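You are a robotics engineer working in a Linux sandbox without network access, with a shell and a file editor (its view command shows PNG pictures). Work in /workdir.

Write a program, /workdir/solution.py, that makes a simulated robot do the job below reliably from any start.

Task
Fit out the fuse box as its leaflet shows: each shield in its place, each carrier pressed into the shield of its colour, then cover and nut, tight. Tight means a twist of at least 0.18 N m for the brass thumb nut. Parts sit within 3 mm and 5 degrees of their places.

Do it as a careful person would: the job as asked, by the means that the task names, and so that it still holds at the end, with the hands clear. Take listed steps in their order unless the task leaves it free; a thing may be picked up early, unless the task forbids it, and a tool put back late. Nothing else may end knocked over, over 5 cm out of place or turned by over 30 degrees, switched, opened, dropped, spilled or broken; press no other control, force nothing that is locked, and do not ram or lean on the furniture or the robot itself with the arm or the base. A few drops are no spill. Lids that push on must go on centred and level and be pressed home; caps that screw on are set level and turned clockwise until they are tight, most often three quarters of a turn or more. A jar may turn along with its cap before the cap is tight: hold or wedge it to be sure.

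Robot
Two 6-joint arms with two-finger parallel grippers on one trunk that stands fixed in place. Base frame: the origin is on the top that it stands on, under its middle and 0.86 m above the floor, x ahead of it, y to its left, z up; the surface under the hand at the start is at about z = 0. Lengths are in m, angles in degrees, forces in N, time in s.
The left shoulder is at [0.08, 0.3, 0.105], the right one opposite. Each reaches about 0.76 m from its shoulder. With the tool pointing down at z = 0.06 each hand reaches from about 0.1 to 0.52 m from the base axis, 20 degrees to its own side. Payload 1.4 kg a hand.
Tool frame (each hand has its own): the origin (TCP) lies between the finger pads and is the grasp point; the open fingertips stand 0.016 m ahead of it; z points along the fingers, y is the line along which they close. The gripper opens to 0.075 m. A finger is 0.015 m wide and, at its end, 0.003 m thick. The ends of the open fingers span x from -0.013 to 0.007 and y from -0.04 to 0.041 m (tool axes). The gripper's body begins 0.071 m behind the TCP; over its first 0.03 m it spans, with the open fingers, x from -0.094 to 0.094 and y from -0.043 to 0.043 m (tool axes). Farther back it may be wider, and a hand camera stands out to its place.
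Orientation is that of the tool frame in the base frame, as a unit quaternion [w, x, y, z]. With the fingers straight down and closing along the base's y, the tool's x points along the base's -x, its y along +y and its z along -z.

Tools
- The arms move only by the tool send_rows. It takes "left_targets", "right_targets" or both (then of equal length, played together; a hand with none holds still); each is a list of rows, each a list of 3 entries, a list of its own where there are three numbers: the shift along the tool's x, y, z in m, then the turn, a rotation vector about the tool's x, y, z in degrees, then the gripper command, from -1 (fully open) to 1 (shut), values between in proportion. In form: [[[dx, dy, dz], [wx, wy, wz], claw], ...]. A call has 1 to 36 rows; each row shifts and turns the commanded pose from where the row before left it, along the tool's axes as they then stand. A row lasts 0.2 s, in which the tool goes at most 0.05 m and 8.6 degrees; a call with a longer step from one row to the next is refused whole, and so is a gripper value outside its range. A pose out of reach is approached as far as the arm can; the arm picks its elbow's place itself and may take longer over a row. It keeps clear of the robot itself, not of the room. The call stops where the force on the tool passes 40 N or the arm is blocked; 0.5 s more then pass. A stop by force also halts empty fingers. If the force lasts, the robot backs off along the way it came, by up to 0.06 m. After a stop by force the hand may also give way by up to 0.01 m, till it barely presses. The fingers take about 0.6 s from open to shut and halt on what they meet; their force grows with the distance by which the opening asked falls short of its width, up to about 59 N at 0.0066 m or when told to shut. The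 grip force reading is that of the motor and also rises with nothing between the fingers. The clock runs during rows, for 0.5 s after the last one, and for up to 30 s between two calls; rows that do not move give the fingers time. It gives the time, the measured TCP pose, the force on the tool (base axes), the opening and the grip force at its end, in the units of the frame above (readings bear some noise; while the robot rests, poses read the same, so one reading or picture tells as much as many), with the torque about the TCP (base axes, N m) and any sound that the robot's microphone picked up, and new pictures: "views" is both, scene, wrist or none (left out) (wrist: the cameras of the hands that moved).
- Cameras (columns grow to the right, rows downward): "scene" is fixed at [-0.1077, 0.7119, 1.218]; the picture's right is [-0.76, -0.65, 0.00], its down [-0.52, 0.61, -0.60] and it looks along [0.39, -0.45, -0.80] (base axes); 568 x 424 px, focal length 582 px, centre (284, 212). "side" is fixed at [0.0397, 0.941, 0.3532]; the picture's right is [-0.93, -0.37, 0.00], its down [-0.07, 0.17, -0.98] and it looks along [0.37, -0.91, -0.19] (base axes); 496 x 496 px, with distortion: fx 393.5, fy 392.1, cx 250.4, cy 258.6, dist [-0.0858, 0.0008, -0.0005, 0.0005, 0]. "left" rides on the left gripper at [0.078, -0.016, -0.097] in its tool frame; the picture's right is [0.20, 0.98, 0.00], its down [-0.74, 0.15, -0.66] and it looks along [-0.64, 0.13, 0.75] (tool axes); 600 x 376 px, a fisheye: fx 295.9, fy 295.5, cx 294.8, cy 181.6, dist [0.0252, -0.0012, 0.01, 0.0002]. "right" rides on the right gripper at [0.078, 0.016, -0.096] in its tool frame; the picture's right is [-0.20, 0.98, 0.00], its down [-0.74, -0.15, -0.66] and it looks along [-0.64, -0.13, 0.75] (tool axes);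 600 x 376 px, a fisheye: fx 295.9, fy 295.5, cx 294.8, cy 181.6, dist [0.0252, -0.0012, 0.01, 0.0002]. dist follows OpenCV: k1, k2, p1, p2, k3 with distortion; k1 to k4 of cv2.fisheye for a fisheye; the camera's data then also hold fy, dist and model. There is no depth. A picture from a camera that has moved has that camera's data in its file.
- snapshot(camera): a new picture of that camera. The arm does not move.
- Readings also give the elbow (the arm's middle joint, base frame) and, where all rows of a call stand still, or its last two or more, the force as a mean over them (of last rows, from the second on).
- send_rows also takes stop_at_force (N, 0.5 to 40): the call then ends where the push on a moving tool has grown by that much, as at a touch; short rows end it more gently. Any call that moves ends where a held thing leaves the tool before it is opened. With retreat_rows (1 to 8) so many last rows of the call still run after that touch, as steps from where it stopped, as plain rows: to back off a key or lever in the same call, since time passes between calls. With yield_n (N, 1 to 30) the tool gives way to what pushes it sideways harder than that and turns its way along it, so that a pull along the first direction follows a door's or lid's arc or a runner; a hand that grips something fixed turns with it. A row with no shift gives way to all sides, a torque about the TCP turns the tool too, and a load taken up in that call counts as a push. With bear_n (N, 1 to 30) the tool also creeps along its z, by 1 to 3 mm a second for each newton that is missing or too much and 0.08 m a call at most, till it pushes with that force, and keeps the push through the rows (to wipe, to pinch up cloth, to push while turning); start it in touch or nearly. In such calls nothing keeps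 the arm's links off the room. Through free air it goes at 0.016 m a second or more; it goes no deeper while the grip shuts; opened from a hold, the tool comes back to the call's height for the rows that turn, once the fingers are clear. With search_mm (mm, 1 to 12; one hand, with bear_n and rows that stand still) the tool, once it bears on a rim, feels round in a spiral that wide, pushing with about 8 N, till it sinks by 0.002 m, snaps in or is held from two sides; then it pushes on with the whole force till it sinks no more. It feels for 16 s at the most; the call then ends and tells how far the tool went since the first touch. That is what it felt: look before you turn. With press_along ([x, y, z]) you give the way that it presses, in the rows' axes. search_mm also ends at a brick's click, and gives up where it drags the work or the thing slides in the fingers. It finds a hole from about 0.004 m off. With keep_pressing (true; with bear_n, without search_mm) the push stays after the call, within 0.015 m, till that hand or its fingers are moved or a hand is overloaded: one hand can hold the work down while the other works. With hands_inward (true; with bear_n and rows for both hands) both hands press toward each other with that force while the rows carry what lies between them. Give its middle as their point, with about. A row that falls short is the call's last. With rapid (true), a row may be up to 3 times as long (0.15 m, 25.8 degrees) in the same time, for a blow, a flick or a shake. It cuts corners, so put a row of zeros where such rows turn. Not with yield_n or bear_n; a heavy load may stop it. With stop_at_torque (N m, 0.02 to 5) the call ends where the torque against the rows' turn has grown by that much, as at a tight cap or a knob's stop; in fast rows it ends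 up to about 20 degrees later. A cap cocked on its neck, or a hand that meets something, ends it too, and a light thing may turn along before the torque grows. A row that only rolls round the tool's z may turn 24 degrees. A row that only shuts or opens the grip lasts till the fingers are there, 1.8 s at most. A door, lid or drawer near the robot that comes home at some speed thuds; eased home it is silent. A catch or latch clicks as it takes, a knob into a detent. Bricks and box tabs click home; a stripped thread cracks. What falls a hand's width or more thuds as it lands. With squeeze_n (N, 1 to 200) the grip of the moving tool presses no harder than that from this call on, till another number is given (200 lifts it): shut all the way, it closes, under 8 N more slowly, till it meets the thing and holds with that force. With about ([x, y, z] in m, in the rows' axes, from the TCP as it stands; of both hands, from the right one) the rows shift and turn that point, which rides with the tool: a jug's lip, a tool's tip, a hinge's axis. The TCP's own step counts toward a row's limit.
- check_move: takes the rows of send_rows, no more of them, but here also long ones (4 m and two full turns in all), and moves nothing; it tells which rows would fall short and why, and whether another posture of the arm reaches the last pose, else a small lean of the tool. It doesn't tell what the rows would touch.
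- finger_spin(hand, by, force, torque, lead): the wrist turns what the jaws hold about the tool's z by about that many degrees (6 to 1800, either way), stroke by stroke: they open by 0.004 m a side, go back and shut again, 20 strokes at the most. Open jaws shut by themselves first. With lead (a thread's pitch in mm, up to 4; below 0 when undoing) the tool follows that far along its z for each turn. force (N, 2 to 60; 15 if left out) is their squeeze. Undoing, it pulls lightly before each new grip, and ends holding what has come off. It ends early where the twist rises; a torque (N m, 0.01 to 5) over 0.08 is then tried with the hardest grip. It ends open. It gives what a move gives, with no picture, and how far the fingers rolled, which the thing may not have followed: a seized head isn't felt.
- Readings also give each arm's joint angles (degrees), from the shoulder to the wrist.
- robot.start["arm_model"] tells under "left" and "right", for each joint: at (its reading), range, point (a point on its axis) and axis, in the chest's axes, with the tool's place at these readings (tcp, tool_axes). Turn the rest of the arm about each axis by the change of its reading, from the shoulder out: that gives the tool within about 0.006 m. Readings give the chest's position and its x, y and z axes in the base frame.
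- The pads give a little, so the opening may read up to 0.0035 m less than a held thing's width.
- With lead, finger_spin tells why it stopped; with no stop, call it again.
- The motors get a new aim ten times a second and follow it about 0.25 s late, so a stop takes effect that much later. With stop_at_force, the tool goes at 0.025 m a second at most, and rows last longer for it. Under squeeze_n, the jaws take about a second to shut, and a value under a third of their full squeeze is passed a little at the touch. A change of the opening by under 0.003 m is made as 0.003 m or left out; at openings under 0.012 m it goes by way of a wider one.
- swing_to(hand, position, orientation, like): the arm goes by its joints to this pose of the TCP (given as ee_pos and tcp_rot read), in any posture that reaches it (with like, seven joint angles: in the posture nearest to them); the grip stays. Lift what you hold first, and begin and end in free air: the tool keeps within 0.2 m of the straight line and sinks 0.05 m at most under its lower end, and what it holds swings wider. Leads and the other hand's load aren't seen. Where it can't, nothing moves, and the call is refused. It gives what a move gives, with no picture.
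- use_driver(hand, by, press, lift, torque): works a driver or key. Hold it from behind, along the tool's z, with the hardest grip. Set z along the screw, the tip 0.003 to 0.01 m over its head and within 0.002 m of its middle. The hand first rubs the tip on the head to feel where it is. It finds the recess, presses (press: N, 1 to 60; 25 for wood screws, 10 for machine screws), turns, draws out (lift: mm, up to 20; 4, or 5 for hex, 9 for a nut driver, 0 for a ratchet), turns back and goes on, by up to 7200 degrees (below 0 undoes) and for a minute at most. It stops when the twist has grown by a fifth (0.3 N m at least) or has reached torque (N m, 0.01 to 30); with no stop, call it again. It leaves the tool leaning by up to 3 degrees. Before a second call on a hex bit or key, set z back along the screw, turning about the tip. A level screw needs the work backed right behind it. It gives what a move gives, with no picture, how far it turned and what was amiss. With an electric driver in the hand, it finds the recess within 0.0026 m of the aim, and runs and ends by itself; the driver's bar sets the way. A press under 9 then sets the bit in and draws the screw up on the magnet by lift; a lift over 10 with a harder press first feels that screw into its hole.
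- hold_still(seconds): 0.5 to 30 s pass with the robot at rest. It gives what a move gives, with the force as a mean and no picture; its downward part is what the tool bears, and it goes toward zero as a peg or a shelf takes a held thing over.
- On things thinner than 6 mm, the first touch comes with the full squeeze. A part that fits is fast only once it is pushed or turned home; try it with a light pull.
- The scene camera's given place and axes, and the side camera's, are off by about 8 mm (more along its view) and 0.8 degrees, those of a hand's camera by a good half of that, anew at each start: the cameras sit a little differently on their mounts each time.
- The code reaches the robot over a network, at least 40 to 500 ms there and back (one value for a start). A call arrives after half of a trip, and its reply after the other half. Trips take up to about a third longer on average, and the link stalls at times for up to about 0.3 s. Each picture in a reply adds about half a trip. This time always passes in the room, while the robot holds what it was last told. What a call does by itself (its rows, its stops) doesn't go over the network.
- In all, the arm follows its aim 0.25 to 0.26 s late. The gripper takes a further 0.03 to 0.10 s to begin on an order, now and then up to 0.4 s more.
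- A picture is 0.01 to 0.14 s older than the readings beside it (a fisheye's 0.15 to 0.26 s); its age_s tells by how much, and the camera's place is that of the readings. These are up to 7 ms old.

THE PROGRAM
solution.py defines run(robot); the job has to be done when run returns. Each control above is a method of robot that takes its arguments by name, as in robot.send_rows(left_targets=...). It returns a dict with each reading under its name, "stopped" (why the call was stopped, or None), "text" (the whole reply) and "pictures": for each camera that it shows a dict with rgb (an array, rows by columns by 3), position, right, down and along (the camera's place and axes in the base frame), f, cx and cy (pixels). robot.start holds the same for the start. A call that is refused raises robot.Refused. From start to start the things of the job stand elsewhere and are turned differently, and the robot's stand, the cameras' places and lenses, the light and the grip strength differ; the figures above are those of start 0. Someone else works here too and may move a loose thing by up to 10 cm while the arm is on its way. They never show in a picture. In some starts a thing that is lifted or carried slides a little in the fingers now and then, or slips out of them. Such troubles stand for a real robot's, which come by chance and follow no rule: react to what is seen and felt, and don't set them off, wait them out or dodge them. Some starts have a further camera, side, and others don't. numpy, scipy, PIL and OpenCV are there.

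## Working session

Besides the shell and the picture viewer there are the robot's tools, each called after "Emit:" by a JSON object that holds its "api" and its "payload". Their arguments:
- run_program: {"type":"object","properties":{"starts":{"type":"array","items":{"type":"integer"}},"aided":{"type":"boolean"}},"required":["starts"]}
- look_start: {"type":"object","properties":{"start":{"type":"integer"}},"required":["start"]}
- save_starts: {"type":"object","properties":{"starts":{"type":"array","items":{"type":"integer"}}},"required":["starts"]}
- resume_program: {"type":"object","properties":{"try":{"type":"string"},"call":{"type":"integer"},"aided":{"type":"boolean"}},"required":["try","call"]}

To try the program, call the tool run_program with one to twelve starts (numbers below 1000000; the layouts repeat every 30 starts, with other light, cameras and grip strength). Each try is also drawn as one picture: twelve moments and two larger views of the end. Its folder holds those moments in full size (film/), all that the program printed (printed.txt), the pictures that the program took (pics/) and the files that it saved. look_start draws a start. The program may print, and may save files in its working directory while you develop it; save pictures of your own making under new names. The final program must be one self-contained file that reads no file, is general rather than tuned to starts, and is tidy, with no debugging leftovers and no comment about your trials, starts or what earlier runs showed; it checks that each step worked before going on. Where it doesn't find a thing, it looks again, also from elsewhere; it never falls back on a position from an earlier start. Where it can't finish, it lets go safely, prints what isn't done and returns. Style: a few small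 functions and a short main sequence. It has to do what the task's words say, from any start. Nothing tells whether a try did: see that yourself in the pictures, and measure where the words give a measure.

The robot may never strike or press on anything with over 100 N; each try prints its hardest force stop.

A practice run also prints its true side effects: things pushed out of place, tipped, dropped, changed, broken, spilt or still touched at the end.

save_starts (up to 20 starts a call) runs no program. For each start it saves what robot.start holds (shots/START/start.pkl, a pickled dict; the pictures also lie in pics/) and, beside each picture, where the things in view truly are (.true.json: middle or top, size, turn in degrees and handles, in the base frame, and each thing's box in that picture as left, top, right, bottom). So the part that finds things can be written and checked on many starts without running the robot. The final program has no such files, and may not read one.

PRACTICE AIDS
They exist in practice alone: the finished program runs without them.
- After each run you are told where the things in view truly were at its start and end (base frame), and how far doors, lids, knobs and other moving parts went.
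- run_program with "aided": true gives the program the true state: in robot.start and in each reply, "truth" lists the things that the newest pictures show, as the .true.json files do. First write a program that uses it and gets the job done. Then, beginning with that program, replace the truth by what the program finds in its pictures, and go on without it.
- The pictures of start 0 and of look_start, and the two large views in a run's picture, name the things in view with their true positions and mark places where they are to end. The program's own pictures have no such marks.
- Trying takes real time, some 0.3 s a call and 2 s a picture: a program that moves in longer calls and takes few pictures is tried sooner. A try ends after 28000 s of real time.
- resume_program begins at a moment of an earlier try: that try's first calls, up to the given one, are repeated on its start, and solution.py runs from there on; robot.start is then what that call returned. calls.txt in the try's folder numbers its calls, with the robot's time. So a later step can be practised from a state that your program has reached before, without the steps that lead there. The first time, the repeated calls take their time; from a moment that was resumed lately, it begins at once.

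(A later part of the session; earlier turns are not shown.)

```bash
cd /workdir; ls dev dev/src; wc -l dev/src/*
```

```text
dev:
D.pkl
D2.pkl
G.pkl
__pycache__
a.py
base0.py
base1.py
build.sh
cal_005_start10.pkl
cal_005_start4.pkl
cam.py
common.py
crop.py
data
data.py
drops.py
e1.py
e2.py
f0.log
f1.log
fall.py
fall2.py
fall2_0.pkl
fall2_1.pkl
fall3.py
fall3_0.pkl
fall3_1.pkl
fall4.py
fall5.py
fit.py
geo.py
geo2.py
harness.py
jumps.py
kin.py
mont.py
nutdata.py
rec025.log
record.py
replay.py
sheet.py
sheet0.png
sheet1.png
sheet2.png
sheet3.png
sheet4.png
slides.py
sol.py
src
src_024
src_025
src_027
src_029
survey_views.pkl
t.png
t1.py
t10.py
t11.py
t12.py
t13.py
t14.py
t15.py
t16.py
t2.png
t2.py
t20.py
t21.py
t22.py
t23.py
t24.py
t25.py
t26.py
t27.py
t28.py
t3.py
t30.py
t31.py
t32.pkl
t32.py
t33.py
t34.py
t35.py
t36.py
t37.py
t38.py
t39.py
t4.py
t40.pkl
t40.py
t41.py
t42.py
t43.py
t44.py
t45.py
t46.log
t46.py
t47.py
t48.py
t49.py
t5.py
t50.py
t51.py
t52.py
t53.py
t54.py
t55.py
t56.py
t6.py
t7.py
t8.py
t9.py
t_005_start3.png
t_carrier.png
t_shield.png
x1.py
x10.py
x11.py
x12.py
x2.py
x3.py
x4.py
x5.py
x6.py
x7.py
x8.py
x9.py
x_drop.py
x_nut.py
x_press.py
x_slip.py

dev/src:
a_poses.py
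b_shapes.py
c_view.py
d_arm.py
e_survey.py
f_steps.py
g_fallen.py
h_job.py
   98 dev/src/a_poses.py
  152 dev/src/b_shapes.py
  184 dev/src/c_view.py
  215 dev/src/d_arm.py
  121 dev/src/e_survey.py
  313 dev/src/f_steps.py
  167 dev/src/g_fallen.py
  201 dev/src/h_job.py
 1451 total
```

```bash
cd /workdir/dev; cat src/a_poses.py src/b_shapes.py src/c_view.py
```

```text
"""Fits out the fuse box: six shields, six carriers, the cover and the thumb nut.

Lengths are in mm, angles in degrees, and poses are 4 x 4 matrices. Parts are measured by fitting
their edges to the hand cameras' pictures. The left hand cannot reach the carrier tray, so the right
hand stands each carrier loosely in the last way, and the left hand takes it on from there.
"""
from collections import namedtuple
from contextlib import suppress
from copy import copy
from itertools import islice, product

import cv2
import numpy as np
from numpy.linalg import inv, norm
from scipy.optimize import least_squares
from scipy.spatial.transform import Rotation

# The leaflet: each way's colour and its distance from the stud, left to right, label in front.
WAYS = [("red", -92), ("yellow", -60), ("white", -28), ("blue", 28), ("red", 60), ("white", 92)]
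DECK = 36       # height of the base's deck
TRAY = 4        # height of a tray's floor
TIP = 16        # fingertips ahead of the tool's origin
OPEN = 75       # widest opening of the fingers
SEATED = -9     # height over the deck of a carrier's blade tips when it is home
CLIPPED = 2.5   # and when it stands on the clip of a way of its own colour
CLEAR = 100     # height at which things pass over the stud
FALLEN = 10     # slant from which on a thing counts as fallen over


class Amiss(Exception):
    """A step that went wrong and is worth another try; lost is a thing to look for first."""

    def __init__(self, message, lost=None):
        super().__init__(message)
        self.lost = lost


class Stuck(Exception):
    """A step that cannot be done."""


# ---------------------------------------------------------------- poses

def shift(x=0, y=0, z=0):
    pose = np.eye(4)
    pose[:3, 3] = x, y, z
    return pose


def turn(x=0, y=0, z=0):
    pose = np.eye(4)
    pose[:3, :3] = cv2.Rodrigues(np.radians([x, y, z]))[0]
    return pose


def twist(step):
    return shift(*step[:3]) @ turn(*step[3:])


def between(start, end):
    """The shift and turn that lead from one pose to another, in the axes of the first."""
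    step = inv(start) @ end
    return np.r_[step[:3, 3], Rotation.from_matrix(step[:3, :3]).as_rotvec(degrees=True)]


def apply(pose, points):
    return points @ pose[:3, :3].T + pose[:3, 3]


def heading(pose):
    return np.degrees(np.arctan2(pose[1, 0], pose[0, 0]))


def slant(pose):
    return np.degrees(np.arccos(min(1, pose[2, 2])))


def flat(x, y, z, yaw):
    return shift(x, y, z) @ turn(z=yaw)


def level(pose):
    return flat(*pose[:3, 3], heading(pose))


def stance(pose):
    """A thing's pose made level, unless it has fallen over."""
    return level(pose) if slant(pose) < FALLEN else pose


def apart(a, b):
    return norm(a[:2, 3] - b[:2, 3])


def pointing_down(yaw=0, tilt=0):
    """The tool's orientation; a tilt above zero lowers the camera's side."""
    return turn(z=yaw) @ turn(y=180 - tilt)


# ---------------------------------------------------------------- what the things look like

class Shape:
    """Points on a thing's edges, boxes that may hide them, and a sketch of its top."""

    def __init__(self, name, size=(0, 0, 0), floors=(0,), sketch=None, mix=(1, 1, 1), yaws=(0,)):
        self.name, self.size = name, size       # half length, half width, height
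        self.floors = floors                    # heights that it may stand at; the first is that at the start
        self.sketch, self.mix, self.yaws = sketch, mix, yaws
        self.large = size[0] > 100
        self.channels, self.clarity = [0, 1, 2], 1      # which of a view's channels show it, and how clearly
        self.edges = np.zeros((0, 12))
        self.boxes = np.zeros((0, 2, 3))

    def point(self, at, along, across, sign=0, weight=1, radius=0):
        """Sign 1: brighter on the side that across points to; -1: darker; 0: either."""
        row = [*at, *along / norm(along), *across / norm(across), sign, weight, radius]
        self.edges = np.vstack([self.edges, row])

    def line(self, a, b, across, count, **style):
        for at in np.linspace(a, b, count + 2)[1:-1]:
            self.point(at, np.subtract(b, a), np.array(across), **style)

    def rect(self, x, y, z, dx, dy, counts, up=0, **style):
        for k in (-1, 1):
            self.line((x - dx, y + k * dy, z), (x + dx, y + k * dy, z), (0, k, up), counts[0], **style)
            self.line((x + k * dx, y - dy, z), (x + k * dx, y + dy, z), (k, 0, up), counts[1], **style)

    def ring(self, y, z, size, count, **style):
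        for angle in np.arange(count) * 2 * np.pi / count:
            out = np.array([np.cos(angle), np.sin(angle), 0])
            self.point(size * out + (0, y, z), np.cross((0, 0, 1), out), out, **style)

    def solid(self, x, y, bottom, top, dx, dy):
        self.boxes = np.vstack([self.boxes, [[[x - dx, y - dy, bottom], [x + dx, y + dy, top]]]])

    def block(self, bottom, counts, **style):
        dx, dy, top = self.size
        self.solid(0, 0, bottom, top, dx, dy)
        self.rect(0, 0, bottom, dx, dy, counts, -1, **style)
        self.rect(0, 0, top, dx, dy, counts, 1, **style)
        for i, j in ((-1, -1), (-1, 1), (1, -1), (1, 1)):
            self.line((i * dx, j * dy, bottom), (i * dx, j * dy, top), (i, j, 0), counts[2], **style)

    def corners(self):
        dx, dy, top = self.size
        return np.array([(x, y, z) for x in (-dx, dx) for y in (-dy, dy) for z in (0, top)])

    def girth(self, grasp):
        """Its width between the fingers."""
        return 2 * np.round(abs(grasp[1, :2])) @ self.size[:2]

    def joined(self, part, at):
        """This shape with a part fitted at that offset."""
        x, y, z = (self.edges[:, :3] - at).T
        covered = within(x, y, *part.size[:2]) & (z < part.size[2])
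        whole = copy(self)
        whole.clarity *= 0.98
        if part.large:
            whole.size, whole.sketch, whole.mix = part.size, part.sketch, part.mix
        whole.edges = np.vstack([self.edges[~covered], part.edges + np.r_[at, np.zeros(9)]])
        whole.boxes = np.vstack([self.boxes, part.boxes + at])
        return whole


def within(x, y, dx, dy):
    return (abs(x) < dx) & (abs(y) < dy)


def base_shape():
    """The origin is on the deck at the stud; x runs along the ways and the label lies at -y."""
    base = Shape("base", (131, 78, 0), [DECK], yaws=range(-130, -49, 5), sketch=lambda x, y: (
        within(x, y + 50, 114, 15) + 0.5 * ~within(x, y + 14.5, 127, 58), within(x, y + 14.5, 138, 68)))
    base.solid(0, -14.5, -22, 0, 120.9, 50.6)
    base.rect(0, -14.5, 0, 120.8, 50.5, (40, 20), weight=0.5)
    base.rect(0, -50, 0.2, 114, 15.1, (50, 10), sign=-1)
    for k in (-1, 1):
        base.solid(0, k * 25, 0, 4, 110, 0.8)
        for rib in (12, 44, 76, 108):
            base.solid(k * rib, 0, 0, 4, 1, 24)
        for _, x in WAYS:
            base.rect(x, k * 12, 0.1, 1.6, 4.55, (1, 3), sign=1)
            base.rect(x, k * 12, 0.1, 3.7, 4.55, (2, 3), sign=-1, weight=0.6)
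    base.solid(0, 0, 0, 41, 7, 7)
    base.solid(0, 0, 0, 52, 3, 3)
    base.ring(0, 52, 3, 12, weight=2)
    return base


def shield_shape():
    shield = Shape("shield", (13, 23, 12), [TRAY, 0, DECK + 2], yaws=range(-180, 0, 10), sketch=lambda x, y: (
        ~within(x, abs(y) - 12, 2.2, 5.5), within(x, y, 10.5, 20.5)))
    shield.block(0, (6, 10, 2))
    for k in (-1, 1):
        shield.rect(0, k * 12, 12, 2.15, 5.45, (2, 4), sign=1)
    return shield


def carrier_shape():
    carrier = Shape("carrier", (12, 22, 47), [TRAY + 1, DECK + SEATED, DECK + CLIPPED], yaws=range(-180, 0, 10),
                    sketch=lambda x, y: (np.hypot(x, abs(y) - 13.5) > 2.8, within(x, abs(y) - 13.5, 9.5, 6.5)))
    carrier.block(20.6, (8, 12, 6), radius=2.3)
    for k in (-1, 1):
        carrier.ring(k * 13.5, 47, 2.7, 10)
    return carrier


def bare_carrier_shape():
    """A carrier whose blades show."""
    carrier = carrier_shape()
    for y, i, j in product((-12, 12), (-1, 1), (-1, 1)):
        carrier.line((1.2 * i, y + 4.5 * j, 2), (1.2 * i, y + 4.5 * j, 20), (i, j, 0), 4, radius=0.01)
    return carrier


def cover_shape():
    cover = Shape("cover", (114.5, 29.3, 44.5), [0, DECK], mix=(0, 0, 3), yaws=range(-180, 0, 6), sketch=lambda x, y: (
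        within(x, y, 114.5, 29.5) & (np.hypot(x, y) > 4), within(x, y, 126, 41)))
    cover.block(0, (40, 12, 8))
    cover.ring(0, 44.5, 4.3, 16, sign=1, weight=2)
    return cover


def nut_shape():
    nut = Shape("nut", (12.8, 12.8, 14), [TRAY, 0, DECK, DECK + 47], mix=(0, 0, 3), sketch=lambda x, y: (
        np.hypot(x, y) < 14, (np.hypot(x, y) < 21) & (np.hypot(x, y) > 5)))
    nut.channels, nut.clarity = [0, 1, 3], 0.7
    nut.solid(0, 0, 0, 14, 11, 11)
    nut.ring(0, 14, 12.15, 28)
    nut.ring(0, 14, 3.2, 10, weight=0.5)
    return nut


def fingers_shape(opening):
    fingers = Shape("fingers")
    for k in (-1, 1):
        y = k * (opening / 2 + 0.4)
        fingers.line((6.9, y + k * 2.8, 14), (6.9, y + k * 6.3, -6), (0, k, 0), 12, sign=1)
        fingers.line((6.9, y + k * 8.2, -14), (6.9, y + k * 19.1, -40), (0, k, 0), 12, sign=1, weight=0.5)
        fingers.line((-6.8, y, 14), (-35.5, y, -25), (-1, 0, 0), 14, sign=1)
        fingers.line((6.9, y + k * 0.7, 15), (6.9, y + k * 1.7, 15), (0, 0, 1), 2, sign=1, weight=2)
        fingers.line((6.9, y, 15), (-6.8, y, 15), (0, 0, 1), 3, sign=1)
    return fingers


FINGER = np.array([(7, 0, 16), (7, 3, 16), (-7, 0, 16), (-7, 3, 16), (7, 7, -6), (7, 20, -40),
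                   (6, 25, -60), (7, 0, -60), (-51, 0, -45), (-60, 0, -60)])
PALM = np.array([*product((-94, -45, 7), (-43, 0, 43), (-71, -101)), *product((62, 94), (-35, 0, 35), (-81, -113))])
SHAPES = BASE, SHIELD, CARRIER, COVER, NUT = base_shape(), shield_shape(), carrier_shape(), cover_shape(), nut_shape()
NAMES = {shape: shape.name for shape in SHAPES}  # DEV


# ---------------------------------------------------------------- measuring in a picture

GAMMA = 2
Fit = namedtuple("Fit", "pose score count firmness")


def best_first(pairs):
    """The items of pairs of a merit and an item."""
    return [item for _, item in sorted(pairs, key=lambda pair: -pair[0])]


def contrast(change, sign):
    """How strong an edge is, from the change of the three colours across it."""
    return np.where(sign == 0, np.sqrt((change ** 2).mean(-1)), np.maximum(0, sign * change.mean(-1)))


def sample(picture, spots, method=cv2.INTER_LINEAR, border=cv2.BORDER_REPLICATE):
    return cv2.remap(picture, spots.astype(np.float32), None, method, borderMode=border)


def behind(boxes, points, eye, skin):
    """Which points lie behind one of the boxes, each shrunk by skin, as seen from the eye."""
    ray = (eye - points)[:, None] + 1e-9
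    a = (boxes[:, 0] + skin - points[:, None]) / ray
    b = (boxes[:, 1] - skin - points[:, None]) / ray
    enter, leave = np.minimum(a, b).max(-1), np.maximum(a, b).min(-1)
    return ((leave > enter) & (leave > 0) & (enter < 1)).any(1)


class View:
    """A fisheye picture and the pose of its camera. A fourth channel, yellowness, tells brass from wood."""

    def __init__(self, picture, pose):
        self.rgb = 255 * cv2.GaussianBlur(np.float32(picture["rgb"] / 255) ** GAMMA, (0, 0), 0.6) ** (1 / GAMMA)
        yellowness = 700 * (self.rgb[..., 1] - self.rgb[..., 2]) / (self.rgb.sum(2) + 20)
        self.channels = np.dstack([self.rgb, yellowness.clip(0, 420)])
        self.light = (self.channels / 255) ** GAMMA
        self.focal = np.array([picture["f"], picture["fy"]])
        self.centre = np.array([picture["cx"], picture["cy"]])
        self.lens = picture["dist"]
        self.pose = pose
        self.free = np.zeros(self.rgb.shape[:2], np.uint8)
        self.free[4:-4, 4:-4] = 1
        self.blockers = []

    def project(self, pose, points):
        local = apply(inv(self.pose) @ pose, points)
        off_axis = np.hypot(local[..., 0], local[..., 1]) + 1e-9
        angle = np.minimum(np.arctan2(off_axis, local[..., 2]), 1.4)
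        radius = angle * np.polyval([*self.lens[::-1], 1], angle ** 2)
        return local[..., :2] * (radius / off_axis)[..., None] * self.focal + self.centre

    def mask_fingers(self):
        for pose, points in self.fingers:
            hull = cv2.convexHull(self.project(pose, points).astype(np.int32))
            cv2.fillConvexPoly(self.free, hull, 0)
            cv2.polylines(self.free, [hull], True, 0, 7)

    def in_sight(self, pose, points):
        seen = sample(self.free, self.project(pose, points)[None], cv2.INTER_NEAREST)[0] > 0
        for shape, place in self.blockers:
            local = inv(place)
            seen &= ~behind(shape.boxes, apply(local @ pose, points), (local @ self.pose)[:3, 3], -1.2)
        return seen

    def outline(self, shape, pose):
        """The edge points in sight: their rows, pixels, normals and the pixels' change with the pose."""
        eye = (inv(pose) @ self.pose)[:3, 3]
        points = shape.edges[:, :3]
        edges = shape.edges[self.in_sight(pose, points) & ~behind(shape.boxes, points, eye, 0.4)]
        points = edges[:, :3]
        pixels = self.project(pose, points)
        slope = np.stack([self.project(pose, points + 0.01 * axis) - pixels for axis in np.eye(3)], 1) / 0.01
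        normals = np.einsum("nk,nkj->nj", edges[:, 3:6], slope) @ [[0, -1], [1, 0]]
        normals /= norm(normals, axis=1)[:, None] + 1e-9
        push = np.einsum("nkj,nj->nk", slope, normals)
        across = (push * edges[:, 6:9]).sum(1)
        side = np.where(across < 0, -1, 1)[:, None]
        normals, push = normals * side, push * side
        rounding = edges[:, 11] * np.maximum(0, np.sqrt(2) * abs(across) - norm(push, axis=1))
        change = np.hstack([push, np.radians(np.cross(points, push))])
        crisp = (edges[:, 11] == 0) | (rounding > 0)        # a rounded edge shows only as a silhouette
        return edges[crisp], (pixels - normals * rounding[:, None])[crisp], normals[crisp], change[crisp]

    def nearest_edges(self, pixels, normals, signs, reach, channels):
        """How far along each normal the likeliest edge lies, and its contrast."""
        steps = np.arange(-reach - 1, reach + 1.01, 0.5)
        light = sample(self.light, pixels[:, None] + steps[:, None] * normals[:, None], cv2.INTER_CUBIC)[..., channels]
        colours = light * 255 / GAMMA * (abs(light.mean(1, keepdims=True)) + 0.002) ** (1 / GAMMA - 1)
        strength = contrast(colours[:, 2:] - colours[:, :-2], signs[:, None])
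        before, here, after, steps = strength[:, :-2], strength[:, 1:-1], strength[:, 2:], steps[2:-2]
        merit = here * ((here >= before) & (here > after)) * np.exp(-0.85 * (steps / reach) ** 2)
        best = np.arange(len(pixels)), merit.argmax(1)
        bend = np.minimum(before[best] - 2 * here[best] + after[best], -1e-6)
        nudge = np.clip(0.25 * (before[best] - after[best]) / bend, -0.25, 0.25)
        return steps[best[1]] + nudge, here[best] * (merit[best] > 0)

    def sweep(self, shape, poses, span):
        """The poses, each shifted by up to span pixels to where it fits best, and the best of them first."""
        smooth = cv2.GaussianBlur(self.channels[..., shape.channels], (0, 0), 0.8)
        slopes = np.float32(np.dstack([cv2.Sobel(smooth, -1, 1, 0), cv2.Sobel(smooth, -1, 0, 1)]) * self.free[..., None] / 8)
        steps = np.arange(-span, span + 0.1, 1.5)
        moves = np.stack(np.meshgrid(steps, steps), -1).reshape(-1, 2)
        ranked = [(0, poses[0])]
        for pose in poses:
            edges, pixels, normals, _ = (part[::len(part) // 160 + 1] for part in self.outline(shape, pose))
            if len(edges) < 12:
                continue
            found = sample(slopes, pixels[:, None] + moves, cv2.INTER_NEAREST)
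            nx, ny = normals.astype(np.float32).T[..., None, None]
            across, along = found[..., :3] * nx + found[..., 3:] * ny, found[..., :3] * ny - found[..., 3:] * nx
            strength = np.maximum(0, contrast(across, edges[:, 9:10]) - np.sqrt((along ** 2).mean(-1)))
            merit = edges[:, 10] @ (strength / (strength + 8)) / edges[:, 10].sum()
            middle, sideways = edges[:, :3].mean(0), pose[:3, :3].T @ self.pose[:3, :2]
            slope = self.project(pose, middle + sideways.T) - self.project(pose, middle)
            ranked.append((merit.max(), pose @ shift(*sideways @ np.linalg.solve(slope.T, moves[merit.argmax()]))))
        return best_first(ranked)

    def fit(self, shape, guess, doubt, span=0, yaws=(0,)):
        """Fits the shape's edges; doubt tells how far the pose may lie from the guess on its six axes."""
        pose = self.sweep(shape, [guess @ turn(z=yaw) for yaw in yaws], span)[0] if span else guess
        prior = np.diag(1 / np.square(doubt))
        for reach in (5, 4, 3, 3, 2, 2, 2):
            edges, pixels, normals, change = self.outline(shape, pose)
            if len(edges) < 12:
                return Fit(guess, 0, 0, None)
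            gaps, strength = self.nearest_edges(pixels, normals, edges[:, 9], reach, shape.channels)
            trust = weights = edges[:, 10] * strength ** 2 / (strength ** 2 + 36)
            back = between(pose, guess)
            for _ in range(4):
                firmness = change.T @ (change * weights[:, None])
                step = np.linalg.solve(firmness + prior, change.T @ (weights * gaps) + prior @ back)
                weights = trust / (1 + ((gaps - change @ step) / (0.35 * reach)) ** 2) ** 2
            pose = pose @ twist(step)
        return Fit(pose, weights.sum() / edges[:, 10].sum() / shape.clarity, len(edges), firmness)

    def candidates(self, shape, floor):
        """Poses on that floor where the picture, seen as from above, is like the shape's sketch."""
        cell = 3 if shape.large else 1.4
        steps = np.arange(-200, 200, cell)
        x, y = np.meshgrid(*(self.pose[:2, 3] + 160 * self.pose[:2, 2])[:, None] + steps)
        pixels = self.project(np.eye(4), np.dstack([x, y, np.full_like(x, floor + shape.size[2])]))
        seen = np.float32(sample(self.free, pixels, cv2.INTER_NEAREST))
        grey = sample(self.channels[..., shape.channels] @ np.float32(shape.mix) / 3, pixels) * seen
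        half = int((norm(shape.size[:2]) + 8) / cell)
        grid = np.dstack(np.meshgrid(*[cell * np.arange(-half, half + 1)] * 2, [0]))
        likeness = []
        for yaw in shape.yaws:
            sketch, area = np.float32(shape.sketch(*apply(turn(z=-yaw), grid)[..., :2].transpose(2, 0, 1)))
            sketch = cv2.GaussianBlur(sketch, (0, 0), 0.7) * area
            pairs = (seen, area), (grey, area), (grey ** 2, area), (seen, sketch), (seen, sketch ** 2), (grey, sketch)
            count, total, squares, drawn, drawn_squares, product = (
                cv2.filter2D(a, -1, b, borderType=cv2.BORDER_CONSTANT) for a, b in pairs)
            count = np.maximum(count, 1)
            spread = (squares - total ** 2 / count + 9 * count) * (drawn_squares - drawn ** 2 / count)
            match = (product - total * drawn / count) / np.sqrt(np.maximum(spread, 1))
            likeness.append((abs(match) if shape is CARRIER else match) * np.minimum(1, count / area.sum() + 0.2))
        best, yaws = np.max(likeness, 0), np.array(shape.yaws)[np.argmax(likeness, 0)]
        peaks = np.argwhere((best == cv2.dilate(best, np.ones((15, 15)))) & (best > 0.5))
        peaks = sorted(map(tuple, peaks), key=lambda peak: -best[peak])[:12 if shape in (SHIELD, CARRIER) else 4]
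        return [flat(x[peak], y[peak], floor, yaws[peak]) for peak in peaks]

    def colour(self, shape, pose):
        """The colour of a shield or carrier, from its top or, as that may glare, from the side that shows."""
        dx, dy, top = shape.size
        eye = (inv(pose) @ self.pose)[:3, 3]
        spread = np.linspace(-0.7, 0.7, 9)
        faces = [[(x * dx, y * dy, top) for x in (-0.6, 0.6) for y in spread],
                 [(np.sign(eye[0]) * dx, y * dy, top - 5) for y in spread] if abs(eye[0]) > abs(eye[1]) else
                 [(x * dx, np.sign(eye[1]) * dy, top - 5) for x in spread]]
        for points, palest in zip(map(np.array, faces), (0.62, 0.42)):
            colours = sample(self.rgb, self.project(pose, points)[None])[0][self.in_sight(pose, points)]
            red, green, blue = np.median(colours, 0) if len(colours) else (1, 1, 1)
            if min(red, green, blue) < palest * max(red, green, blue):
                return "blue" if blue > red else "red" if green - blue < 0.35 * (red - blue) else "yellow"
        return "white"

    def shows_nut(self, pose):
        """Whether there is a brass top with a dark bore at that pose."""
        circle = np.array([(np.cos(angle), np.sin(angle), 0) for angle in np.arange(0, 6.2, 0.3)])
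        top, *bore = sample(self.rgb, self.project(pose, np.multiply.outer((8, 2.2, 1), circle) + (0, 0, NUT.size[2])))
        red, green, blue = np.median(top, 0)
        return red > green > 1.4 * blue and np.sum(bore, 2).min() < 0.27 * (red + green + blue)
```

```bash
cd /workdir/dev; cat src/d_arm.py src/e_survey.py
```

```text
# ---------------------------------------------------------------- the arms

def camera_pose(picture):
    axes = np.transpose([picture["right"], picture["down"], picture["along"]])
    return shift(*1000 * np.array(picture["position"])) @ turn(*Rotation.from_matrix(axes).as_rotvec(degrees=True))


class Arm:
    """One arm. Its methods take and give true poses, which the calibration relates to the read ones."""

    def __init__(self, robot, side):
        self.robot, self.side = robot, side
        model, chest = robot.start["arm_model"][side], np.array(robot.start["chest position"])
        self.joints = [k for k, (low, high) in enumerate(model["range"]) if low < high]
        self.zero, self.limits, self.axes, points = (np.array(model[key])[self.joints]
                                                     for key in ("at", "range", "axis", "point"))
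        self.limits += (1.5, -1.5)
        self.limits[2, 0] = 20
        self.axes /= norm(self.axes, axis=1)[:, None]
        self.points = 1000 * (points + chest)
        axes = Rotation.from_matrix(np.transpose(model["tool_axes"])).as_rotvec(degrees=True)
        self.zero_pose = shift(*1000 * (model["tcp"] + chest)) @ turn(*axes)
        self.error = np.zeros(11)       # six joint offsets, sag of shoulder and elbow, turn of the camera
        self.note(robot.start)
        self.command, self.opening = self.read, OPEN
        self.mount = inv(self.read) @ camera_pose(robot.start["pictures"][side])
        self.goal = self.pose()
        self.wait_at(370 if side == "left" else -250)
        self.load = self.grasp = self.source = None     # the thing held, its pose in the tool's frame, where it stood

    def note(self, reply):
        position, (w, x, y, z) = reply[self.side + "_ee_pos"], reply[self.side + "_tcp_rot"]
        self.read = shift(*1000 * np.array(position)) @ turn(*Rotation.from_quat([x, y, z, w]).as_rotvec(degrees=True))
        self.angles = self.solve(self.read, np.array(reply[self.side + "_joint angles"])[self.joints])
        self.width = 1000 * reply[self.side + "_grip_width"]
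        self.force = np.array(reply[self.side + "_contact_force"])
        return reply

    def chain(self, angles):
        """The tool's pose at these joint angles, and each joint's axis and place."""
        pose, axes, points = np.eye(4), [], []
        for axis, point, angle in zip(self.axes, self.points, angles - self.zero):
            axes.append(pose[:3, :3] @ axis)
            points.append(apply(pose, point))
            pose = pose @ shift(*point) @ turn(*axis * angle) @ shift(*-point)
        return pose @ self.zero_pose, np.array(axes), np.array(points)

    def solve(self, goal, angles):
        """The joint angles for a pose, whatever their limits; nan where it is too far away."""
        for _ in range(30):
            pose, axes, points = self.chain(angles)
            gap = (between(pose, goal).reshape(2, 3) @ pose[:3, :3].T).ravel()
            if norm(gap) < 0.01:
                return angles
            change = np.hstack([np.radians(np.cross(axes, pose[:3, 3] - points)), axes]).T
            step = np.linalg.solve(change.T @ change + 1e-3 * np.eye(6), change.T @ gap)
            angles = angles + step * min(1, 20 / abs(step).max())
        return np.full(6, np.nan)

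    def allows(self, angles):
        return bool(np.all((self.limits[:, 0] < angles) & (angles < self.limits[:, 1])))

    def offsets(self, angles):
        points = self.chain(angles)[2]
        levers = norm(points[3, :2] - points[1:3, :2], axis=1) / 400
        return self.error[:6] + np.r_[0, self.error[6:8] * levers, 0, 0, 0]

    def pose(self, angles=None):
        """The tool's true pose."""
        angles = self.angles if angles is None else angles
        return self.chain(angles + self.offsets(angles))[0]

    def aim(self, goal):
        """The joint readings that put the tool truly at the goal."""
        angles = self.solve(goal, self.zero)
        return angles if np.isnan(angles[0]) else angles - self.offsets(angles - self.error[:6])

    def reaches(self, *goals):
        return all(self.allows(self.aim(goal)) for goal in goals)

    def plan(self, goals, pace):
        """The commanded pose after each row of a straight path through the goals; None if out of reach."""
        poses, angles = [self.command], self.angles
        for goal in map(self.aim, goals):
            if not self.allows(goal):
                return None
            start = poses[-1]
            step = between(start, self.chain(goal)[0])
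            count = int(max(norm(step[:3]) / pace, norm(step[3:]) / 8)) + 1
            for share in np.linspace(0, 1, count + 1)[1:]:
                poses.append(start @ twist(share * step))
                angles = self.solve(poses[-1], angles)
                if not self.allows(angles):
                    return None
            poses.append(poses[-1])
        return poses

    def rows(self, poses):
        steps = [between(a, b) for a, b in zip(poses, poses[1:])]
        rows = [[(step[:3] / 1000).tolist(), step[3:].tolist(), 1 - 2 * self.opening / OPEN] for step in steps]
        return {self.side + "_targets": rows}

    def commands(self, goals):
        return [self.command] + [self.chain(self.aim(goal))[0] for goal in goals]

    def clears(self, goals):
        """Whether the hand could pass through the goals without meeting the robot itself."""
        return self.reaches(*goals) and "fall short" not in self.robot.check_move(**self.rows(self.commands(goals)))["text"]

    def send(self, poses, **options):
        for first in range(0, len(poses) - 1, 36):
            reply = self.note(self.robot.send_rows(**self.rows(poses[first:first + 37]), **options))
            reply["stopped"] = reply["stopped"] or ("out of reach" if "out of reach" in reply["text"] else None)
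            if reply["stopped"]:
                note('STOPPED', self.side, reply["stopped"][:100], self.width, self.force)  # DEV
                break
        self.command = self.read if reply["stopped"] or "bear_n" in options else poses[-1]
        if self.load and self.width < self.load.shape.girth(self.grasp) - 4:
            lost, self.load = self.load, None
            lost.pose = self.pose() @ self.grasp
            raise Amiss(f"the {lost} is no longer in the {self.side} hand", lost)
        return reply

    def renew_command(self):
        """Rows count from the commanded pose, which is known only roughly after a touch; this sets it anew."""
        x, y, z, w = Rotation.from_matrix(self.command[:3, :3]).as_quat()
        position = (self.command[:3, 3] / 1000).tolist()
        with suppress(self.robot.Refused):
            self.note(self.robot.swing_to(hand=self.side, position=position, orientation=[w, x, y, z]))
        self.goal = self.pose()

    def follow(self, goals, **options):
        """One row to each of the goals."""
        self.goal = goals[-1]
        return self.send(self.commands(goals), **options)

    def steer(self, goal):
        """Goes on to a nearby goal, and makes up for some of what the joints' friction left of the last one."""
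        step = 0.6 * between(self.pose(), self.goal) + between(self.goal, goal)
        shares = np.linspace(0, 1, int(norm(step) / 7) + 2)
        self.send([self.command @ twist(share * step) for share in shares])
        self.goal = goal
        note('      gap', (goal - self.pose())[:3, 3])  # DEV

    def slide(self, *offsets, **options):
        """One row to each of the offsets, which count from the commanded pose along the table's axes."""
        return self.send([self.command] + [shift(*offset) @ self.command for offset in offsets], **options)

    def press(self, force, rows=4, **options):
        return self.slide(*np.zeros((rows, 3)), bear_n=force, press_along=(-self.pose()[2, :3]).tolist(), **options)

    def grip(self, opening, **options):
        self.opening = opening
        return self.send([self.command] * 3, **options)

    def rise(self, height):
        self.slide(*[(0, 0, up) for up in height * np.array([0.12, 0.3, 0.6, 1])])
        self.renew_command()

    def raised(self, pose, lean, height):
        """The pose lifted till all that hangs below is at that height, and leant outward to spare the wrist."""
        points = FINGER[:4] if self.load is None else apply(self.grasp, self.load.shape.corners())
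        middle = apply(pose, points).mean(0)
        out = middle - self.points[0]
        axis = np.array([out[1], -out[0], 0]) / norm(out[:2])
        pose = shift(*middle) @ turn(*lean * axis) @ shift(*-middle) @ pose
        return shift(z=max(0, height - apply(pose, np.vstack([points, PALM]))[:, 2].min())) @ pose

    def travel(self, goal, height=CLEAR, exact=True):
        """Goes up, across at a safe height and down to the goal, or to a leant pose there if not exact."""
        middle = shift(300, 0.5 * self.points[0, 1], height) @ pointing_down()
        for detour, lean in product(([], [middle]), range(0, 45, 4)):
            path = [self.raised(pose, lean, height) for pose in (self.pose(), *detour, goal)] + [goal] * exact
            poses = self.plan(path, 35)
            if poses is not None:
                if self.send(poses)["stopped"]:
                    raise Amiss(f"the {self.side} arm was stopped on its way")
                self.goal = path[-1]
                return
        raise Stuck(f"the {self.side} hand finds no way to {np.round(goal[:3, 3])}")

    def wait_at(self, y):
        """Sets where the hand waits while the other one works: at that y, with the arm folded up high."""
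        swing = np.degrees(np.arcsin((y - self.points[0, 1]) / 185)) * self.axes[0, 2]
        self.parking = self.chain(np.array([swing, -28, 83, 79, 90, 0]))[0]

    def park(self):
        if norm(between(self.pose(), self.parking)[:3]) > 50:
            self.travel(self.parking, exact=False)

    def camera(self, angles):
        return self.pose(angles) @ shift(z=TIP) @ turn(*self.error[8:]) @ shift(z=-TIP) @ self.mount

    def shot(self):
        return self.send([self.command] * 2, views="wrist")["pictures"][self.side], self.angles

    def look(self, shot=None):
        """A view through the hand's camera, without the gripper's own parts."""
        picture, angles = shot or self.shot()
        view = View(picture, self.camera(angles))
        view.free[-45:] = 0
        view.fingers = [(self.pose(angles), (FINGER + (0, self.width / 2, 0)) * (1, k, 1)) for k in (-1, 1)]
        if self.load is None:
            view.mask_fingers()
        return view

    def find_fingers(self, shots):
        """Corrects the camera's place on the hand from the fingers' outline in the mean of the pictures."""
        view = View({**shots[0][0], "rgb": np.mean([picture["rgb"] for picture, _ in shots], 0)}, self.mount)
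        fingers, doubt = fingers_shape(self.width), (8, 8, 8, 0.4, 0.4, 0.4)
        starts = [view.sweep(fingers, [shift(*depth * self.mount[:3, 2])], 39)[0] for depth in range(-28, 29, 4)]
        best = max((view.fit(fingers, start, doubt) for start in starts), key=lambda fit: fit.score)
        self.mount = inv(view.fit(fingers, best.pose, doubt).pose) @ self.mount


# ---------------------------------------------------------------- finding the things

# Where each hand first looks from: x, y, z, yaw, tilt.
LOOKOUTS = {
    "left": [(400, 220, 130, 0, 0), (300, 190, 160, 0, 0), (225, 200, 160, -10, 0), (270, 170, 135, -90, 0),
             (300, 30, 125, -90, 10), (290, 20, 130, -20, 0), (280, 280, 135, -80, 0)],
    "right": [(370, -205, 130, 0, 0), (340, -160, 125, -80, 0), (220, -160, 125, -60, 0), (175, -190, 125, 10, 0),
              (290, -190, 120, 90, 5), (300, -90, 125, 90, 15), (260, 50, 130, 85, 22), (260, 20, 130, 45, 15),
              (270, -200, 130, 10, 0)]}
ARM_DOUBT = np.array([0.7, 1.5, 1.5, 2.5, 2.5, 2.5, 1, 1, 0.3, 0.3, 0.3])
ROUGH = (12, 12, 12, 3, 3, 6)       # how far a thing may lie from its guess, before the calibration
FINE = (5, 5, 1.5, 0.5, 0.5, 5)     # and after it

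Sighting = namedtuple("Sighting", "shape colour fit")


class Thing:
    def __init__(self, shape, colour, pose):
        self.shape, self.colour, self.pose = shape, colour, pose
        self.parts = {}     # what has been fitted to it, and in which seat

    def __str__(self):
        return f"{self.colour} {self.shape.name}".strip()

    def whole(self):
        """Its shape with all its parts."""
        shape = self.shape
        for part, seat in self.parts.items():
            shape = shape.joined(part.shape, seat[:3, 3])
        return shape


def measure(view, shape, guess, doubt, span):
    """A sighting of such a thing near the guess, or None."""
    fit = view.fit(shape, guess, doubt, span, (-4, -2, 0, 2, 4))
    fit = view.fit(shape, fit.pose, doubt)
    if fit.score > 0.45 and fit.count > 0.35 * len(shape.edges) and (shape is not NUT or view.shows_nut(fit.pose)):
        return Sighting(shape, view.colour(shape, fit.pose) if shape in (SHIELD, CARRIER) else "", fit)
    return None


def sightings(view, kinds, doubt):
    """The things of these shapes and floors in a view; of two that claim the same spot, the better fit stays."""
    found = [seen for shape, floor in kinds for guess in view.candidates(shape, floor)
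             if (seen := measure(view, shape, guess, doubt, 18 if shape.large else 5))]
    spots = [view.project(seen.fit.pose, np.array([0, 0, seen.shape.size[2]])) for seen in found]
    return [seen for seen, spot in zip(found, spots) if not any(
        other.fit.score > seen.fit.score and (norm(spot - at) < 12 or seen.shape.large and seen.shape is other.shape)
        for other, at in zip(found, spots))]


def gather(records):
    """Groups the sightings by thing; each record is an arm, its joint angles, the view and a sighting."""
    groups = {}
    for arm, angles, view, seen in sorted(records, key=lambda record: -record[3].fit.score):
        relative = inv(view.pose) @ seen.fit.pose
        pose = arm.camera(angles) @ relative
        near = (thing for thing in groups if thing.shape is seen.shape
                and apart(thing.pose, pose) < (70 if seen.shape.large else 30))
        thing = next(near, Thing(seen.shape, seen.colour, flat(*pose[:2, 3], seen.shape.floors[0], heading(pose))))
        groups.setdefault(thing, []).append((arm, tuple(angles), relative, seen))
    for thing, group in groups.items():
        colours = [seen.colour for *_, seen in group]
        thing.colour = max(colours, key=lambda colour: colours.count(colour) * (1 if colour == "white" else 2))
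    return groups


def calibrate(arms, groups):
    """Solves for the arms' errors and the things' places, given that all things stand upright."""
    terms = []
    for thing, group in groups.items():
        for arm, angles, relative, seen in group:
            ray = np.r_[inv(relative)[:3, 3], 0, 0, 0]
            spread = (inv(2 * seen.fit.firmness + 1e-4 * np.eye(6)) + np.outer(ray, ray) * 0.007 ** 2
                      + np.diag([1.2, 1.2, 1.2, 0.3, 0.3, 0.3]) ** 2)
            terms.append((thing, (arm, angles), relative, inv(np.linalg.cholesky(spread))))

    def misfits(unknowns):
        errors = unknowns[:22].reshape(2, 11)
        arms[0].error, arms[1].error = errors
        for thing, (x, y, yaw) in zip(groups, unknowns[22:].reshape(-1, 3)):
            thing.pose = flat(x, y, thing.shape.floors[0], yaw)
        cameras = {(arm, angles): arm.camera(np.array(angles)) for arm, angles in {term[1] for term in terms}}
        gaps = [weight @ between(thing.pose, cameras[shot] @ relative) for thing, shot, relative, weight in terms]
        return np.r_[np.ravel([gap / (1 + gap @ gap / 8) ** 0.35 for gap in gaps]), (errors / ARM_DOUBT).ravel()]

    places = np.ravel([[*thing.pose[:2, 3], heading(thing.pose)] for thing in groups])
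    misfits(least_squares(misfits, np.r_[arms[0].error, arms[1].error, places], ftol=1e-3, max_nfev=15).x)


def is_wanted(thing, others):
    """Whether the leaflet has room for one more such thing, and none of the others stands in its place."""
    count = max(1, [colour for colour, _ in WAYS].count(thing.colour))
    return sum(str(other) == str(thing) for other in others) < count and not any(
        within(*(inv(other.pose) @ thing.pose)[:2, 3], *other.shape.size[:2]) for other in others)


def survey(arms):
    """Looks the table over with both hands, calibrates them on what they see, and returns the things."""
    shots = []
    for arm in arms:
        for x, y, z, yaw, tilt in LOOKOUTS[arm.side]:
            arm.travel(shift(x, y, z) @ pointing_down(yaw, tilt), exact=False)
            shots.append((arm, arm.shot()))
        arm.find_fingers([shot for taker, shot in shots if taker is arm])
    groups = gather([(arm, shot[1], view, seen) for arm, shot in shots for view in [arm.look(shot)]
                     for seen in sightings(view, [(shape, shape.floors[0]) for shape in SHAPES], ROUGH)])
    calibrate(arms, groups)
    groups = gather([(arm, shot[1], view, seen) for arm, shot in shots for view in [arm.look(shot)] for thing in groups
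                     if norm(thing.pose[:3, 3] - view.pose[:3, 3]) < 320
                     and (seen := measure(view, thing.shape, thing.pose, ROUGH, 6))])
    evidence = {thing: sum(seen.fit.score - 0.47 for *_, seen in group) for thing, group in groups.items()}
    things = []
    for thing in sorted(groups, key=evidence.get, reverse=True):
        if evidence[thing] > 0.25 and is_wanted(thing, things):
            things.append(thing)
        else: note('dropped', thing, thing.pose[:3, 3], '%.2f' % evidence[thing])  # DEV
    calibrate(arms, {thing: groups[thing] for thing in things})
    for thing in things: note('found', thing, thing.pose[:3, 3], '%.0f %.2f' % (heading(thing.pose), evidence[thing]))  # DEV
    return things
```

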